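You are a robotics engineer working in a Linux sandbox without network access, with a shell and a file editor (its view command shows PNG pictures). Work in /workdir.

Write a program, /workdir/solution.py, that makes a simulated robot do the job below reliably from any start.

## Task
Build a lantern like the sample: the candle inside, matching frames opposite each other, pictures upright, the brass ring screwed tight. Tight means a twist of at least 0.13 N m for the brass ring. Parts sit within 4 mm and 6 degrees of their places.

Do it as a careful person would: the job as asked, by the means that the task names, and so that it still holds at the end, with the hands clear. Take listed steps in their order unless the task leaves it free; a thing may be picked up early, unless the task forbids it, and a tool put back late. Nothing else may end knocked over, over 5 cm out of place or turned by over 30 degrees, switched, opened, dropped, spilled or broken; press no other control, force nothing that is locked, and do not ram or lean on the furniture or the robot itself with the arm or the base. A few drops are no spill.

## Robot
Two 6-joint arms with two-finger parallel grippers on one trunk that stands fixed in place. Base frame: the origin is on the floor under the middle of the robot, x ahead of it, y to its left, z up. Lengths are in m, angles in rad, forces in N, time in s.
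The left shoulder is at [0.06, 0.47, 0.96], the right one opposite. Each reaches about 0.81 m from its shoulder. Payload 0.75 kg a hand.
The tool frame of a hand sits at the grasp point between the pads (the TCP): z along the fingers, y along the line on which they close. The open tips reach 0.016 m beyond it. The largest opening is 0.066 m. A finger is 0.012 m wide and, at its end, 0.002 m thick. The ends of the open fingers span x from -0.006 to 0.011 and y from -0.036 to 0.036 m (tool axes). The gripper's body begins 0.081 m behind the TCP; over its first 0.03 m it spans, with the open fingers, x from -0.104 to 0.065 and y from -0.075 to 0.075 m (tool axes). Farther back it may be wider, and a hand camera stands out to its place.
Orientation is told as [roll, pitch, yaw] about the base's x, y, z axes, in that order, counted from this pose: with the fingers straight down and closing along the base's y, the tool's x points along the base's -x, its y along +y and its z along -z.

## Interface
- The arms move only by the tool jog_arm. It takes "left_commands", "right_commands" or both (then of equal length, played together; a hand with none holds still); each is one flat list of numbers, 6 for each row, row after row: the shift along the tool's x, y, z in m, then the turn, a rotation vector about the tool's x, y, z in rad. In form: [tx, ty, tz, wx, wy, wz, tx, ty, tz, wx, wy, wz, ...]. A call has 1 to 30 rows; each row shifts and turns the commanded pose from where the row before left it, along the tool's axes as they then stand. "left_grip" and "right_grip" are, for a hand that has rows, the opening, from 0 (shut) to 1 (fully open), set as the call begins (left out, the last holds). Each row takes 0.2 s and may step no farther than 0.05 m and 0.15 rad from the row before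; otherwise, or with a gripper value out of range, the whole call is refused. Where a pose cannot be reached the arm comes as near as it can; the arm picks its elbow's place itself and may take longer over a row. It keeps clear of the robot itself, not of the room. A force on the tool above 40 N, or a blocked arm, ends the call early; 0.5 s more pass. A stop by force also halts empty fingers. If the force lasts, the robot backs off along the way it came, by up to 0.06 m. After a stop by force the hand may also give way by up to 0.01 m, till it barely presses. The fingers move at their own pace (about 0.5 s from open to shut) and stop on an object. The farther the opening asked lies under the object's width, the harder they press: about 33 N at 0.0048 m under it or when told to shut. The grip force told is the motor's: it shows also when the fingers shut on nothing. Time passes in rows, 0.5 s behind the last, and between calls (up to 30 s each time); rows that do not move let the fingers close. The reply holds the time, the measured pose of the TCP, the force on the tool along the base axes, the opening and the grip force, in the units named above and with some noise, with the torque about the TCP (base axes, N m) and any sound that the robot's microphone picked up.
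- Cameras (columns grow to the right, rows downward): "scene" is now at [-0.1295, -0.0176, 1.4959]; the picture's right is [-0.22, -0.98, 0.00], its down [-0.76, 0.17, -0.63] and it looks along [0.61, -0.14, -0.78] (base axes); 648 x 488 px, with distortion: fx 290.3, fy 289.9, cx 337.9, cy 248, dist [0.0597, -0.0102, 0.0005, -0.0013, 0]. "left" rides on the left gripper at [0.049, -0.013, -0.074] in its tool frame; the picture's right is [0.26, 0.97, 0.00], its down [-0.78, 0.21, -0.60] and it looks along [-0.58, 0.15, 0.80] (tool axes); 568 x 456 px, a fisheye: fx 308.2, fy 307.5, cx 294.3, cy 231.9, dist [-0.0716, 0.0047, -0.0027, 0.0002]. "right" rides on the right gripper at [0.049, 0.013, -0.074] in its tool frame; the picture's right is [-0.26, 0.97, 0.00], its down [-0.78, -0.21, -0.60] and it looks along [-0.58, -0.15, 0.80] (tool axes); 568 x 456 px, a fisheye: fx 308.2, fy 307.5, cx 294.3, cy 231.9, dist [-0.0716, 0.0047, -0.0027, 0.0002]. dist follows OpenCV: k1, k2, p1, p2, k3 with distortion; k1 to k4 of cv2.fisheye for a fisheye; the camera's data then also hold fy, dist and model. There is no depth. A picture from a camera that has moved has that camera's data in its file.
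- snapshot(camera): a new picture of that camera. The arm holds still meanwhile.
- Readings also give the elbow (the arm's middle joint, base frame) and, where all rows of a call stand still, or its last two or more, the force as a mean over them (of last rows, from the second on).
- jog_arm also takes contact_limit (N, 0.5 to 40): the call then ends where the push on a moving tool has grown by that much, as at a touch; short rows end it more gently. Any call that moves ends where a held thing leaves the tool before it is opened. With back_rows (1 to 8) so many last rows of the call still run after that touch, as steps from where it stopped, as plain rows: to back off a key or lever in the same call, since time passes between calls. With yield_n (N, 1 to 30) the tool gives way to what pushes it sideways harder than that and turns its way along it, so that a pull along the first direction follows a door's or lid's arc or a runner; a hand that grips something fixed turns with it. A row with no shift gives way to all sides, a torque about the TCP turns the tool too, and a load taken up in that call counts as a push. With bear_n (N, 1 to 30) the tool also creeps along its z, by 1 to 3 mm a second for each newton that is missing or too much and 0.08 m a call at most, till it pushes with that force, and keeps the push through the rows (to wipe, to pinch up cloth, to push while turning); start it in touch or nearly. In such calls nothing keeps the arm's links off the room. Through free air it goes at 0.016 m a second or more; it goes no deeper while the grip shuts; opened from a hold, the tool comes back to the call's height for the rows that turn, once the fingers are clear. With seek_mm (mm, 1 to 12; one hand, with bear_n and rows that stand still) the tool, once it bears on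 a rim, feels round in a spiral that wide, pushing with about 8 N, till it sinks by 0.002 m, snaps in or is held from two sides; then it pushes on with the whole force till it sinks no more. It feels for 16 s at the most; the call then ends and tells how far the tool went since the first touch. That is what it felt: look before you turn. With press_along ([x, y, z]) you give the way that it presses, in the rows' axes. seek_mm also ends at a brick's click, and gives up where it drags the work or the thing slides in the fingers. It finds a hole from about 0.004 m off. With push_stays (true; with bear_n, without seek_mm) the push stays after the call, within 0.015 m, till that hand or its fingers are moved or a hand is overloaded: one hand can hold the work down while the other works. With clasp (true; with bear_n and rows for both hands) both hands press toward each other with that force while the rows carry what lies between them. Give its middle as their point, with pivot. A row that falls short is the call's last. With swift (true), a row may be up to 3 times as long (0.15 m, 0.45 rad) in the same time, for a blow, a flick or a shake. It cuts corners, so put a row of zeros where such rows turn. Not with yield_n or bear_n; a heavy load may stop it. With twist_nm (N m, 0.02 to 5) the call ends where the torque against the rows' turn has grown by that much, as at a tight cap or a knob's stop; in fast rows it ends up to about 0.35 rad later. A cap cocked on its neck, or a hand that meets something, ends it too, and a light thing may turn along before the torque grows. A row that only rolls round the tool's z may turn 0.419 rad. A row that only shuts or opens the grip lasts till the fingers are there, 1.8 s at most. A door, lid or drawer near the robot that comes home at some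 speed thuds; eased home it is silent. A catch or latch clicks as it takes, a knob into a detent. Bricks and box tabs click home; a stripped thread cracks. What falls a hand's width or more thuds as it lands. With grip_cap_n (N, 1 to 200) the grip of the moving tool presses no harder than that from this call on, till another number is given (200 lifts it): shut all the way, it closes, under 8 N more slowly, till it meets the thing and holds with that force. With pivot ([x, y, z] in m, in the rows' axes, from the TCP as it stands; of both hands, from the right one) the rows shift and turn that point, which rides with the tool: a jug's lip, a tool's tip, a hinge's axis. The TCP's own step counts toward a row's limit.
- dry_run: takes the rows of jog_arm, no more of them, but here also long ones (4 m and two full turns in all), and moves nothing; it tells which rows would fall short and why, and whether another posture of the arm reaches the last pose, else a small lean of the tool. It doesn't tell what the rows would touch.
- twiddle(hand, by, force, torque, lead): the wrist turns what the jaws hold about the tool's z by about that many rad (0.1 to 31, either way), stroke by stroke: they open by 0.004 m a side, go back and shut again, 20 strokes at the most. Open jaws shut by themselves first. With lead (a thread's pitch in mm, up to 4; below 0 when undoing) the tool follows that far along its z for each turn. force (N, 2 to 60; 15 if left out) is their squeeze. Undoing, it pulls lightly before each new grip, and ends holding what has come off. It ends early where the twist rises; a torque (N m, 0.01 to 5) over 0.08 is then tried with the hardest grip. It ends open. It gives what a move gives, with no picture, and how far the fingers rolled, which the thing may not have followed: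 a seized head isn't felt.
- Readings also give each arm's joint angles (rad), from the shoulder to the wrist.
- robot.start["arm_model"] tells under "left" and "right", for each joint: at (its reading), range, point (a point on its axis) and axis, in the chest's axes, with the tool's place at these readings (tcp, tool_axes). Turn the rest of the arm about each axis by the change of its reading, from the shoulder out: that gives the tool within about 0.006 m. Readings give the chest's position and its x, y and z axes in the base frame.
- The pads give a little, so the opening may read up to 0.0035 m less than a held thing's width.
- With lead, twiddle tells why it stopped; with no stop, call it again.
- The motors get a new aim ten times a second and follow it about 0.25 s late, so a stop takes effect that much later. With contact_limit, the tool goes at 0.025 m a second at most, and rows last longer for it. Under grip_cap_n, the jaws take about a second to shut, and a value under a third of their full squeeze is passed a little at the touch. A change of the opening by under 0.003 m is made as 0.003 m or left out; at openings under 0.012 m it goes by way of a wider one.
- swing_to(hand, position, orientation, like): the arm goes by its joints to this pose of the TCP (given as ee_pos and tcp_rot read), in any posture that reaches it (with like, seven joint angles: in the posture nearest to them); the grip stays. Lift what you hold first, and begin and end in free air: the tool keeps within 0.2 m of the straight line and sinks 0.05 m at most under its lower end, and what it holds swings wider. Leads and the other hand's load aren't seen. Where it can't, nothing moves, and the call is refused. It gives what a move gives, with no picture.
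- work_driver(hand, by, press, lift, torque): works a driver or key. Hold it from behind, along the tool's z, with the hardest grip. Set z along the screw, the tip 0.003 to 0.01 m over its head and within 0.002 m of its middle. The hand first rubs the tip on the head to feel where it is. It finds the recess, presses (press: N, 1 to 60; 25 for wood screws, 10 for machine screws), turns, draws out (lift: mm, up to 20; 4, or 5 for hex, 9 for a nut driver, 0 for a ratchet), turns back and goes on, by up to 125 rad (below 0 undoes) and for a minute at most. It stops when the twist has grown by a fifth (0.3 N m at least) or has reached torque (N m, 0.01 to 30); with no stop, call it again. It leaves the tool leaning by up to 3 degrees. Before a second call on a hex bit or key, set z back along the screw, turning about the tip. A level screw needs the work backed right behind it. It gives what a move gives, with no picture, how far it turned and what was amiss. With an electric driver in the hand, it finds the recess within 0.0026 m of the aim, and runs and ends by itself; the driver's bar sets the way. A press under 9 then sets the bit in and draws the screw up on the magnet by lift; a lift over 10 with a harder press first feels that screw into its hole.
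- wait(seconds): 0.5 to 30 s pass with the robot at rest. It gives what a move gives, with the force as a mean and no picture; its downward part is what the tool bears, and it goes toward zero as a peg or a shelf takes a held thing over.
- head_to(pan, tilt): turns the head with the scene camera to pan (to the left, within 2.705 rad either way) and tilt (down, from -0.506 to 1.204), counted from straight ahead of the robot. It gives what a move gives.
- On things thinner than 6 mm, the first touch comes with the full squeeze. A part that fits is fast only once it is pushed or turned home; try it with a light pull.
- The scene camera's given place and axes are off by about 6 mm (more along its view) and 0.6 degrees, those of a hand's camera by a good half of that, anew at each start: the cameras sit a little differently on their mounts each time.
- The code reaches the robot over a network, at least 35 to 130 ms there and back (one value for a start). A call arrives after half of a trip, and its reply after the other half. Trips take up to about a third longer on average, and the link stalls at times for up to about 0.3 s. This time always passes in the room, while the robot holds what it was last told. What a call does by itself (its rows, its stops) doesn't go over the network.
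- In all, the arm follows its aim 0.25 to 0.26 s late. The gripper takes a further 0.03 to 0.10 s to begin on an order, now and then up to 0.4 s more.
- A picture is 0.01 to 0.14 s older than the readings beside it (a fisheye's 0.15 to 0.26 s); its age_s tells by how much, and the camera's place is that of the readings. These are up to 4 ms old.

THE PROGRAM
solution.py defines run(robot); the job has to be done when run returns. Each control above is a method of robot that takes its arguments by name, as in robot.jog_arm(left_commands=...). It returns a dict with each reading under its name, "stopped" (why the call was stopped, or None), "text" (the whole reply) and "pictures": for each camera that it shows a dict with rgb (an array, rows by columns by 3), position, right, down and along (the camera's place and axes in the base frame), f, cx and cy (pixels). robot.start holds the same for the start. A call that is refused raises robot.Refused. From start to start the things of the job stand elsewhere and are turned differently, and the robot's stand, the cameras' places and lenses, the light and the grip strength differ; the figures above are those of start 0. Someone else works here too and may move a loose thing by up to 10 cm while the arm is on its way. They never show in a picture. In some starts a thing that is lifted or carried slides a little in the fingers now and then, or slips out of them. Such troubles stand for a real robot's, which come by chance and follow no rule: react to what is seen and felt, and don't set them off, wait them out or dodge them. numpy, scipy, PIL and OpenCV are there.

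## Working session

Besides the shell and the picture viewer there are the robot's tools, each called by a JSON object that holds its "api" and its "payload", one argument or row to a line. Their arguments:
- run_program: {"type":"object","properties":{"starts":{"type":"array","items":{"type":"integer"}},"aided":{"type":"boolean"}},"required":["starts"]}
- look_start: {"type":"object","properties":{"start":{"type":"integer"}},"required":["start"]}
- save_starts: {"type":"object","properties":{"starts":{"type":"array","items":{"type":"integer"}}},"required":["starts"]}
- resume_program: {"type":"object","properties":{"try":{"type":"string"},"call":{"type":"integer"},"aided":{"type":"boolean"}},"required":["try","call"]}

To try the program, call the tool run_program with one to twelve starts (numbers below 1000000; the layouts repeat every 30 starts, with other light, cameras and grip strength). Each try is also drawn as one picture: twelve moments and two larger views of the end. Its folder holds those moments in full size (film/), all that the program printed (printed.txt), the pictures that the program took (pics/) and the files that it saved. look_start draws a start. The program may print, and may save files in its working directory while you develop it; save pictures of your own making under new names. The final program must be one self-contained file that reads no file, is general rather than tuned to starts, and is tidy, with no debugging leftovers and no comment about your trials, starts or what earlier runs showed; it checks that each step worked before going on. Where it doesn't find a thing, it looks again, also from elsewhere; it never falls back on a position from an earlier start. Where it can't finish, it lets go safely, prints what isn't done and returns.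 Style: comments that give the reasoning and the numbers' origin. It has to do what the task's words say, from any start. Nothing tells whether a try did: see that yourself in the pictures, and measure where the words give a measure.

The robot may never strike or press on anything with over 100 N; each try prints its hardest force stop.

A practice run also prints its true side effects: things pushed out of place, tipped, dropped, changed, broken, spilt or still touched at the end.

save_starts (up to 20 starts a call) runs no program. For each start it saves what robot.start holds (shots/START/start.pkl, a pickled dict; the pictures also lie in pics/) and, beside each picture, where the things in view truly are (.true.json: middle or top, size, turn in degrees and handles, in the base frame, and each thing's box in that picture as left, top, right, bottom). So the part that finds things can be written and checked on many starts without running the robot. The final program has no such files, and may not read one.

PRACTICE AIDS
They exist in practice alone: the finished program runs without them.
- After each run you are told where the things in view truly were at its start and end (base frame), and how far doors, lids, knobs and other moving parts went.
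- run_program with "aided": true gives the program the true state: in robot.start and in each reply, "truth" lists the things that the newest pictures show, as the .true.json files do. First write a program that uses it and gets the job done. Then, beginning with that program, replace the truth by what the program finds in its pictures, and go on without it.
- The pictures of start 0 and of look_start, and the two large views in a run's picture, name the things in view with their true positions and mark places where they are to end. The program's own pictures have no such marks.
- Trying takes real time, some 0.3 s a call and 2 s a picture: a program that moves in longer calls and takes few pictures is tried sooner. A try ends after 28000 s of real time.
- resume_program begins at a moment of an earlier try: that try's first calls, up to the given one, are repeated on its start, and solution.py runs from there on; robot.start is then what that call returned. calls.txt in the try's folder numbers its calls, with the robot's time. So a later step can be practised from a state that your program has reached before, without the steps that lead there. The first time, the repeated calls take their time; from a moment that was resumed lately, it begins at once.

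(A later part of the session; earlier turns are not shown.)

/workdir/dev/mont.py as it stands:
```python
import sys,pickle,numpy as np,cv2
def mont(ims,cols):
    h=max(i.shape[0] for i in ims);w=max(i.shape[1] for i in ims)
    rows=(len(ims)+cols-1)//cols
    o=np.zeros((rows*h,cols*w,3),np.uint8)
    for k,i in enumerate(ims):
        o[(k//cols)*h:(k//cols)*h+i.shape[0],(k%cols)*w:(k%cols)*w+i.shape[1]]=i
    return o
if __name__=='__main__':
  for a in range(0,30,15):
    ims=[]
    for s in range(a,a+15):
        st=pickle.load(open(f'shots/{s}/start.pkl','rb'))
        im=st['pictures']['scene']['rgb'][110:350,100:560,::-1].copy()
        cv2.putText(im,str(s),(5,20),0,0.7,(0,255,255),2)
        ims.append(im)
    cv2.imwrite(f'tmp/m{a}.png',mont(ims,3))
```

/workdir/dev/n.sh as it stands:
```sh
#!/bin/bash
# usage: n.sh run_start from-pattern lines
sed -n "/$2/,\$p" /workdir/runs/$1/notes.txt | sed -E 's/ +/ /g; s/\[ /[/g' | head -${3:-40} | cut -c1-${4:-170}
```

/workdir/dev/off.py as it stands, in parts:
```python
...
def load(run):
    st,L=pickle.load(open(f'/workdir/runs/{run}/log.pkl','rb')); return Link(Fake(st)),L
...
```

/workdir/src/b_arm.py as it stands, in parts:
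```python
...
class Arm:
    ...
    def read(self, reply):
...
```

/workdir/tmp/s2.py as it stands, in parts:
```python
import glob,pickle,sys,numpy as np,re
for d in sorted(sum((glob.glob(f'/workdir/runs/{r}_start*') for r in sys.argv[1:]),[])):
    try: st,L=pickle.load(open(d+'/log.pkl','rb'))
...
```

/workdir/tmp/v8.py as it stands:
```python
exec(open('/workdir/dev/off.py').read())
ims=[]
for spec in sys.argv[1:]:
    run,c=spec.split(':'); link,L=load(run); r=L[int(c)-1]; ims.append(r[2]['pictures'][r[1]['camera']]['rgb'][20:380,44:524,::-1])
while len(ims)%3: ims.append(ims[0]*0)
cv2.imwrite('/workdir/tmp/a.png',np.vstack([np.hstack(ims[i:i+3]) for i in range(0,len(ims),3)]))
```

```bash
cd /workdir && cat > tmp/s1.py <<'E'
exec(open('/workdir/dev/off.py').read())
for spec in sys.argv[1:]:
    run,a,b=spec.split(':'); link,L=load(run); print(run)
    for c in range(int(a),int(b)):
        n,k,r,st=L[c-1]; e=st['right']
        rows=len(k.get('right_commands',[]))//6
        if n=='jog_arm' and rows: print(c,rows,r.get('time_s'),e['tool'][:3,3]*1e3,r.get('right_gripper_width'),r.get('right_finger_force'),r.get('right_ft_force'),(r.get('stopped') or '')[:60])
E
python3 tmp/s1.py 025_start116:151:157 025_start126:147:164 025_start141:134:152; dev/n.sh 025_start126 'final candle' 24 120; dev/n.sh 025_start141 'final candle' 24 120; python3 tmp/v8.py 025_start116:161 025_start116:164 025_start116:167 025_start116:172 025_start116:189 025_start116:148
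```

```text
025_start116
151 3 248.2 [ 285.09 -186.08  783.89] 0.0143 0.9 [0.4, 0.5, 6.9] 
152 3 249.4 [ 286.19 -187.15  785.47] 0.0139 0.1 [3.6, 5.8, -4.6] 
153 1 250.4 [ 285.78 -187.87  785.49] 0.0049 33.0 [3.8, 5.7, 0.3] 
154 10 253.1 [ 286.68 -187.25  849.77] 0.0 25.5 [0.0, 0.9, -0.6] stopped in row 8 (right hand): the held thing left the tool;
155 4 254.6 [ 288.48 -186.79  883.6 ] 0.0 25.9 [0.0, -0.2, -4.2] 
025_start126
147 5 234.6 [ 455.13 -199.43  807.67] 0.014 0.0 [-1.5, -1.4, 1.5] 
148 5 236.2 [ 455.84 -199.82  791.21] 0.014 0.0 [1.8, -0.4, 2.3] 
149 3 238.0 [ 456.13 -198.08  784.32] 0.0148 5.4 [-0.4, -0.9, 15.4] 
150 3 239.7 [ 457.06 -196.62  787.51] 0.014 0.0 [0.5, 1.5, -0.2] stopped in row 3 (right hand): the held thing left the tool;
151 4 241.2 [ 460.1  -194.71  826.66] 0.014 0.0 [-1.2, -1.1, -4.6] 
153 15 245.6 [ 299.24 -340.08 1077.69] 0.014 0.1 [-0.5, 0.1, -4.4] 
154 1 246.4 [ 298.17 -340.59 1079.97] 0.014 0.1 [2.0, -0.1, -2.4] 
155 15 250.1 [ 453.5  -199.46  829.54] 0.014 0.1 [-7.3, -4.8, 1.3] 
158 5 253.0 [ 457.12 -198.37  809.43] 0.014 0.0 [-7.2, -4.1, 1.3] 
159 5 254.6 [ 458.56 -197.85  789.77] 0.014 0.0 [1.7, 1.2, 2.9] 
160 3 255.8 [ 458.47 -197.2   785.03] 0.0146 0.8 [-0.5, 0.1, 9.0] 
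161 3 257.5 [ 458.88 -196.6   787.14] 0.0138 0.0 [-1.5, -0.7, -3.5] 
162 1 258.6 [ 459.65 -196.52  787.65] 0.0049 26.6 [-1.0, -0.6, 0.1] 
163 9 261.0 [ 457.15 -198.72  875.01] 0.0049 27.1 [-1.6, -0.3, -6.2] 
025_start141
134 5 203.2 [ 314.33 -256.83  809.48] 0.0144 0.0 [0.6, 1.7, 2.6] 
135 5 204.7 [ 313.73 -256.38  789.54] 0.0144 0.1 [1.6, 0.7, 3.7] 
136 3 206.4 [ 313.7  -255.43  782.9 ] 0.0149 3.0 [0.1, -1.0, 16.8] 
137 3 208.1 [ 315.79 -254.72  786.1 ] 0.0139 0.0 [2.2, 2.3, 0.4] stopped in row 3 (right hand): the held thing left the tool;
138 4 209.5 [ 318.88 -253.57  820.38] 0.0139 0.0 [-1.1, -0.3, -5.7] 
140 12 213.3 [ 300.01 -340.94 1078.55] 0.0139 0.1 [0.8, 1.4, -4.4] 
141 1 214.1 [ 299.61 -341.14 1079.57] 0.0139 0.1 [0.6, 0.5, -2.7] 
142 12 217.1 [ 314.69 -254.25  832.54] 0.0139 0.0 [-1.1, -1.8, 2.3] 
145 5 219.9 [ 316.26 -255.33  809.92] 0.0139 0.1 [-5.0, -3.0, 1.7] 
146 5 221.4 [ 316.4  -254.51  789.26] 0.0139 0.0 [1.5, 0.9, 2.8] 
147 3 223.3 [ 315.99 -253.09  784.65] 0.0134 0.1 [-1.1, 0.5, 6.2] stopped in row 3 (right hand): the force on the tool passed 
148 4 224.7 [ 319.73 -252.02  819.36] 0.0139 0.0 [-1.9, -1.4, -4.4] 
150 13 228.6 [ 300.22 -339.31 1077.85] 0.0139 0.1 [-0.5, 0.7, -4.7] 
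151 1 229.4 [ 299.95 -339.5  1078.65] 0.0139 0.1 [0.3, 0.3, -4.3] 
[131] final candle 0.7 [-2.57 0.22 0.8 8.26 38.37 2.69]
[136] match ring 0.59 [-2.31 0.59 1.14 108.94 -210.67 1570.03]
[142] match ring 0.72 [-1.26 0.01 -2.93 62.46 200.41 3.85]
[142] ring [455.33 -200.13 777.72] 0.24010969746180144
[146] match ring 0.54 [0.83 0.24 -2.07 10.13 -1.62 -14.45]
[149] take miss [1.2 0.67 4.38 -5.14 -3.2 2.99]
[150] !! jog_arm ["right joints allow a turn about the tool's z of: [4.014, -2.094]", 'stopped in row 3 (right hand): th
[150] TROUBLE the right arm was stopped on its way
[157] match ring 0.6 [1.15 -2.58 0.11 9.76 3.73 -8.74]
[160] take miss [0.81 0.39 4.97 0.74 3.67 -0.26]
[162] width 0.0049 26.6
[165] watch False
[169] sight 0.7 [-0.7 -0.08 4.95 -5.51 -10.3 -8.41] 0.9 [-0.49 0.54 2.14 -6.63 5.7 -1.22] [np.float64(0.9), np.float64(0
[175] sight 0.65 [-0.06 0.14 0.28 0.2 1.57 -4.16] 0.89 [0.2 -0.37 0.54 -5.73 8.73 0.53] [np.float64(0.88), np.float64(0.
[178] hover [-0.18 -0.04 2.45 0.89 -1.37 -1.18]
[179] try 0 [-1.05 0.42 -2.55 2.37 1.58 0.03]
[183] sight 0.59 [0.99 0.05 -1.32 5.7 -30.08 0.15] 0.87 [0.6 -0.22 -0.39 -2.89 6.75 0.63] [np.float64(0.87), np.float64(
[183] seen [0.38 0.15 -3.57 8.01 -28.35 0.09]
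[183] stroke 0 height 4.6 [497.83 -325.05] 1.1
[185] roll -139 lag 1.7 -0.03 0.01 [3.4 1.6 8.2] 0.0049 [1.09 -0.14 0.38]
[186] roll -127 lag 7.2 -0.03 0.05 [4.6 2.5 8.5] 0.0049 [1.38 0.14 0.39]
[187] roll -115 lag 1.6 -0.03 0.04 [4.2 3.2 7.9] 0.0049 [1.4 0.24 0.39]
[188] roll -103 lag 10.0 -0.03 0.01 [3.9 2.8 8.1] 0.0049 [1.47 0.26 0.38]
[189] roll -91 lag 5.5 -0.03 0.02 [4. 1.9 8.7] 0.0049 [1.59 0.23 0.3 ]
[118] final candle 0.64 [-0.5 0.03 -0.14 7.93 0.36 1.31]
[123] match ring 0.58 [16.81 4.77 -1.9 39.83 -249.89 889.37]
[129] match ring 0.76 [0.75 0.41 -1.09 142.87 213.22 547.83]
[129] ring [313.08 -256.52 776.88] 0.6198269037955166
[133] match ring 0.6 [0.77 0.57 -1.76 19.99 -12.24 -7.88]
[136] take miss [0.83 0.68 3.48 -1.04 6.72 1.29]
[137] !! jog_arm ["right joints allow a turn about the tool's z of: [3.84, -2.094]", 'stopped in row 3 (right hand): the
[137] TROUBLE the right arm was stopped on its way
[144] match ring 0.6 [0.25 -2.23 -0.3 22.85 10.64 -8.52]
[147] !! jog_arm ["right joints allow a turn about the tool's z of: [3.84, -2.269]", 'stops so far: 1, the hardest at 40
[147] TROUBLE the right arm was stopped on its way
[154] match ring 0.61 [0.77 -2.52 -0.7 25.82 15.31 -7. ]
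[157] take miss [0.4 0.15 4.36 -4.78 2.14 2.77]
[159] width 0.0058 3.9
[162] watch False
[166] sight 0.72 [-1.23 -0.19 5.1 -11.4 -27.24 -0.71] 0.91 [1. 1.22 0.19 -3.46 7.66 5.09] [np.float64(0.91), np.float64(
[172] sight 0.66 [0.07 0.28 0.71 -1.56 -3.13 0.78] 0.9 [-0.21 -0.38 0.28 -4.92 10.69 -0.14] [np.float64(0.91), np.float6
[175] hover [0.06 0.63 2.96 -3.77 3.41 2.11]
[176] try 0 [-0.49 -0.02 -3.17 0.22 1.72 0.08]
[180] sight 0.62 [0.48 0.14 0.58 -0.46 -17.74 0.62] 0.88 [0.11 0.24 0.76 -5.63 5.37 -4.06] [np.float64(0.89), np.float64
[180] seen [-0.42 0.26 -3.55 -1.3 -14.86 0.73]
[180] stroke 0 height 4.7 [336.68 -386.31] -6.9
[182] roll -129 lag 13.4 0.02 0.05 [0.7 -0.6 14.4] 0.0058 [0.76 0.15 0.47]
[183] roll -117 lag 9.9 0.02 0.13 [2.1 0.9 15. ] 0.0058 [0.85 0.34 0.45]
```

View /workdir/tmp/a.png

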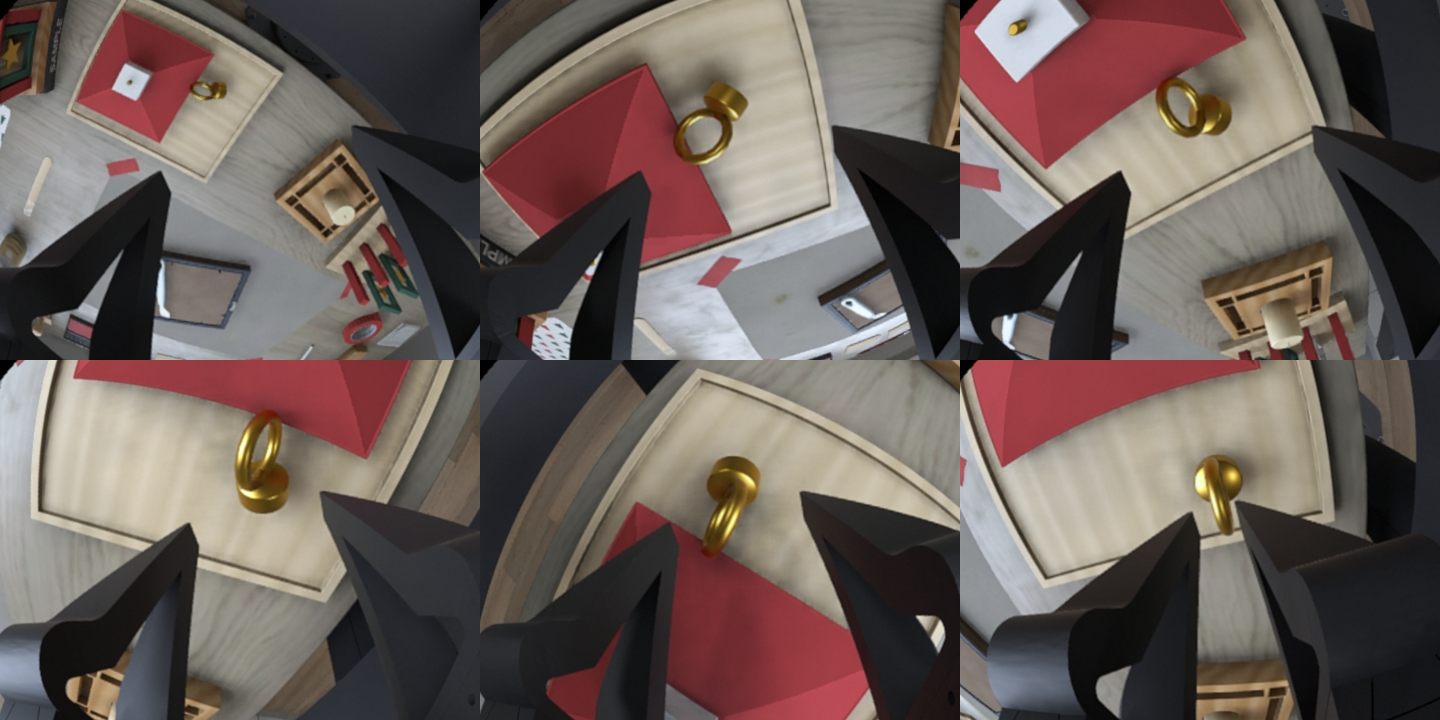

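```bash
cd /workdir && cat > tmp/r1.py <<'E'
exec(open('/workdir/dev/off.py').read())
for d in sorted(sum((glob.glob(f'/workdir/runs/{r}_start*') for r in sys.argv[1:]),[])):
    run=d.split('/')[-1]; link,L=load(run); out=[]; on=False; m=None; zr=0
    for l in open(d+'/notes.txt'):
        w=l.replace('[',' ').replace(']',' ').split()
        if len(w)<3: continue
        if w[1]=='match' and w[2]=='ring': zr=float(w[6])
        if w[1]=='take': c=int(w[0]); m=[float(x) for x in w[3:6]]; r=L[c-1][2]; m+=[r['right_ft_force'][2],r['right_gripper_width']*1e3]
        if w[1]=='width' and m and m[4]<17: out.append(f"{m[2]:.1f}/{m[3]:.0f}/{float(w[2])*1e3:.1f}"+('*' if not 3<float(w[2])*1e3<7 else '')); m=None
        if w[1]=='!!': out.append('!')
    print(run[2]+run[-3:],*out)
E
python3 tmp/r1.py 022 025; dev/n.sh 025_start124 'stroke 4' 200 120 | grep -v " roll" | head -36
```

```text
2104 2.7/8/5.0 1.4/5/5.1 1.7/5/4.8 1.6/4/4.6 2.0/6/5.0 2.7/6/5.0 2.4/6/5.0 3.1/6/5.0 0.9/-1/14.9*
2105 4.7/12/5.1 1.8/9/5.1 2.7/8/5.1 3.2/11/5.1 2.5/9/5.1 2.4/8/5.1 2.5/8/5.1 ! 0.2/2/5.1 1.9/6/5.1 0.2/-2/15.0*
2108 2.2/9/5.0 1.7/10/5.0 3.3/17/5.0 1.9/10/5.0 2.0/10/5.0 2.4/12/5.0 2.6/14/5.0 2.2/8/5.0 1.4/18/5.3 0.6/-1/14.8*
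2112 2.3/5/5.0 1.0/5/5.0 1.4/3/4.7 1.9/7/5.0 1.2/5/5.0 1.0/8/5.0 1.1/3/5.0 0.9/4/5.0 0.1/-1/15.0*
2113 4.5/12/4.8 2.0/8/5.0 2.0/8/5.0 2.9/13/4.8 2.7/10/4.8 2.8/10/5.0 3.3/10/5.0 2.2/11/5.0 0.1/-1/14.7*
2114 3.7/9/4.8 2.4/14/5.1 1.7/9/5.7 1.9/7/4.8 1.3/9/4.8 1.7/7/5.7 1.1/5/5.1 0.9/7/4.8 -1.1/-2/14.7*
2115 3.8/18/5.0 1.8/6/5.0 2.0/7/5.0 2.5/7/5.0 2.2/9/5.0 2.1/5/5.3 3.9/14/4.8 2.3/5/5.0 0.3/-2/14.9* !
2116 2.9/10/5.1 -0.2/5/4.9 0.4/4/4.9 0.9/7/4.9 0.4/7/4.9 1.6/3/4.9 0.6/6/4.9 1.2/4/4.9 0.9/-1/14.8* !
2117 2.6/7/5.0 1.2/2/5.0 0.2/4/5.0 1.3/5/5.0 1.2/5/5.0 1.3/4/5.0 1.0/4/5.0 1.0/5/5.0 1.1/-2/15.1*
2118 1.7/7/5.3 2.3/6/5.0 2.2/8/5.0 2.2/6/5.0 2.7/13/5.0 2.6/6/5.0 2.2/9/5.0 2.0/5/5.0 0.5/-1/14.9*
2137 3.5/9/5.0 1.9/6/4.7 1.7/7/5.0 1.7/10/4.8 1.6/5/4.6 3.3/12/1.6* 2.7/7/4.8 1.8/3/4.7 1.6/4/4.7
2141 3.9/16/5.0 1.5/9/5.0 2.0/10/5.0 1.6/11/5.0 2.2/9/5.0 2.4/12/5.0 2.6/8/4.8 1.6/7/5.0
5115 3.5/12/5.0 1.2/9/5.0 2.7/8/5.0 2.0/7/5.0 2.4/6/5.0 2.0/8/5.0 2.5/6/5.0 2.5/7/5.0 -0.0/-1/14.9*
5116 1.9/7/4.9 !
5119 2.4/9/4.9 0.9/8/4.9 1.2/8/4.9 1.7/11/4.9 2.2/9/4.9 2.4/7/4.9 1.9/5/4.9 1.6/12/5.7 -0.3/-1/14.9*
5120 3.8/13/5.3 1.6/5/5.3 1.9/6/5.3 1.9/7/5.3 1.7/7/5.3 1.7/6/4.9 2.8/8/5.3 2.5/6/5.3 1.3/4/5.3
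5121 2.1/7/4.6 1.4/7/5.1 1.6/4/5.1 1.7/5/5.1 2.2/7/4.8 1.6/8/5.1 2.5/7/4.8 2.0/5/5.1 0.2/-2/15.0*
5122 2.0/9/4.9 2.8/20/4.9 1.0/13/4.9 1.6/9/4.9 1.5/12/4.9 1.7/11/4.9 1.3/11/4.9 1.9/11/4.9
5123 1.9/9/4.9 0.7/6/4.9 1.7/13/4.9 1.6/9/4.9 1.8/12/4.9 2.0/10/4.9 1.6/8/4.9 1.1/7/4.9
5124 1.0/4/5.1 1.2/4/5.1 1.4/4/5.1 1.3/4/4.7 1.4/4/4.3 1.2/4/1.6* 1.9/4/4.7 0.3/3/1.6* 1.4/4/1.6* 1.1/4/5.1 0.8/3/4.7
5125 1.7/4/5.0 0.2/5/4.9 0.6/5/4.9 0.7/4/5.0 1.4/8/4.7 0.9/2/4.7 0.6/4/4.3 1.5/4/1.8* 1.8/3/1.6* 1.9/4/4.7 1.1/-1/14.8*
5126 ! 5.0/9/4.9 1.8/4/5.2 2.2/8/4.9 2.7/5/4.9 2.9/7/5.2 2.6/8/5.2 3.1/9/4.9 3.3/7/4.9 0.4/-1/15.1*
5137 3.0/9/5.0 2.1/8/5.0 1.6/8/5.0 1.9/7/5.0 1.5/8/5.0 1.7/10/5.1 1.5/8/5.1 1.7/6/5.0 1.5/8/5.0
5141 ! ! 4.4/17/5.8 0.5/5/5.0 1.3/6/5.0 2.1/8/5.0 2.8/15/5.0 0.9/7/5.3 1.1/5/4.8 1.5/9/5.0
[336] stroke 4 height 1.5 [452.65 -392.3 ] 1.1
[360] match roof 0.77 [0.98 0.21 -0.14 -2.68 0.59 -10.65]
[360] match ring 0.62 [0.07 0.1 0.31 1.27 -12.05 35.19]
[363] take miss [0.66 0.74 1.21 3.54 1.97 3.29]
[365] width 0.0016 22.8
[367] TROUBLE the jaws have missed the ring
[375] match roof 0.81 [3.66 -0.82 0.27 0.82 2. -14.02]
[375] match ring 0.63 [0.19 0.14 -1.08 2.15 -4.13 6.83]
[378] take miss [-0.93 0.25 1.88 -3.61 2.03 -1.65]
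[380] width 0.0047 23.0
[380] stroke 0 height 0.3 [457.3 -392.86] -0.3
[404] match roof 0.79 [1.19 -0.32 0.5 -0.88 -2.36 -28.73]
[404] match ring 0.65 [0.02 -0.12 0.98 -3.17 -15.66 46.83]
[407] take miss [0.95 0.65 0.31 -2.84 -1.26 1.09]
[409] width 0.0016 22.7
[411] TROUBLE the jaws have missed the ring
[417] match roof 0.8 [3.17 -0.56 -0.48 0.43 0.3 14.48]
[417] match ring 0.63 [0.2 0.1 -0.47 0.95 -4.67 -8.77]
[420] take miss [0.37 0.91 1.45 2.38 0.7 2.17]
[422] width 0.0016 23.0
[424] TROUBLE the jaws have missed the ring
[430] match roof 0.77 [2.57 -1.42 -0.06 0.84 2.01 54.09]
[430] match ring 0.63 [0.05 -0.01 -0.08 -0.16 -6.48 -48.24]
[433] take miss [0.39 0.41 1.09 -3.94 1.03 1.07]
[435] width 0.0051 23.2
[435] stroke 0 height 0.4 [464.17 -395.33] 2.0
[459] match roof 0.8 [1.55 -0.9 0.13 -0.07 -1.23 3.54]
[459] match ring 0.61 [0.04 0.08 0.35 2.12 -12.49 16.63]
[462] take miss [-0.15 0.02 0.8 -1.15 2.22 3.71]
[464] width 0.0047 23.0
[464] stroke 1 height 0.3 [465.75 -396.17] 2.2
[479] match roof 0.76 [1.86 -0.18 0.61 0.78 -2.24 -257.33]
[479] match ring 0.48 [-0.01 -0.25 -1.06 -7.17 0.47 104.52]
[479] tight [-0.14 -0.21 56.74 -3.86 -3.89 -476.35]
[479] ===== post right tilt 15 0
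[483] match board 0.78 [5.99 -5.25 -3. -0.43 -3.2 -14.35]
```

```bash
cd /workdir && for s in 120 137; do dev/n.sh 025_start$s 'stroke 7' 52 110 | sed -E 's/\[[-0-9. ]*\] 0.00[0-9]* .*//' | awk '{ if ($2=="roll") printf "%s/%s/%s ", $3,$5,$7; else print }' | head -16; echo; done; dev/n.sh 025_start126 'tilt 15 -2' 200 140 | grep -B7 -A12 TROUBLE
```

```text
[371] stroke 7 height -0.8 [448.55 -397.21] -1.0
-53/3.5/0.02 -41/4.9/0.05 -29/5.3/0.05 -17/1.8/0.02 -5/5.2/0.07 7/15.7/0.15 19/24.1/0.21 31/31.5/0.3 43/45.0/0.5 [386] match roof 0.39 [5.42 -2.11 0.44 1.5 -4.39 -242.06]
[386] TROUBLE the roof is not where it was
[394] match roof 0.78 [452.59 -399.52 759.26]
[397] match roof 0.8 [452.57 -399.49 759.4 ]
[402] match roof 0.76 [0.88 0.26 -1.59 -1.19 -8.14 -2.68]
[402] match ring 0.61 [0.02 -0.09 -0.02 -9. 2.93 118.37]
[405] take miss [-0.62 0.42 1.29 -3.23 0.89 -1.48]
[407] width 0.0053 21.8
[407] stroke 0 height -0.0 [453.48 -399.52] -17.6
-117/26.4/0.33 -105/45.9/0.53 [415] match roof 0.73 [-1.89 1.85 -0.68 -1.15 0.68 -222.82]
[415] match ring 0.53 [0.01 0.02 0.24 3.26 -3.28 110.87]
[415] tight [-0.01 -0.01 58.04 13.16 -4.66 2436.42]
[415] ===== post right tilt 30 0
[419] match board 0.79 [0.56 -0.35 -0.51 -0.87 -5.01 3.7 ]
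[419] match post 0.83 [-0.16 0.05 -0.02 -0.63 -0.2 0.09]

[397] stroke 7 height -0.1 [339.82 -407.17] 1.2
-53/-4.5/0.07 -41/-10.1/-0.04 -29/-9.6/-0.01 -17/3.8/0.04 -5/-2.8/0.0 7/-1.3/0.02 19/0.1/0.14 31/9.6/0.2 43/34.0/0.5 [412] match roof 0.7 [-0.47 -0.28 0.04 6.96 -3.63 -145.28]
[412] match ring 0.4 [0.02 -0.34 -1.36 -11.14 -0.02 -65.54]
[412] TROUBLE the ring is not where it was
[420] match roof 0.79 [339.14 -407.65 757.43]
[423] match roof 0.82 [339.07 -407.64 757.62]
[423] match ring 0.76 [-0.07 0.11 0.23 7.28 3.17 167.01]
[428] match roof 0.71 [-0.19 0.11 -0.82 -1.01 -2.93 -3.06]
[428] match ring 0.61 [0.04 0.2 -0.41 13.02 0.65 6.52]
[431] take miss [-0.62 -0.16 1.48 -6.58 -0.19 -1.78]
[433] width 0.005 33.0
[433] stroke 0 height -0.2 [338.9 -407.52] -7.1
-127/30.7/0.55 [440] match roof 0.71 [-0.13 -0.54 0.25 0.53 0.21 -135.43]
[440] match ring 0.55 [0.03 0.02 0.07 -6.9 1.54 -16.77]
[440] tight [-0.04 0. 57.87 -3.36 -16.55 2529.48]
[440] ===== post right tilt 10 0
```

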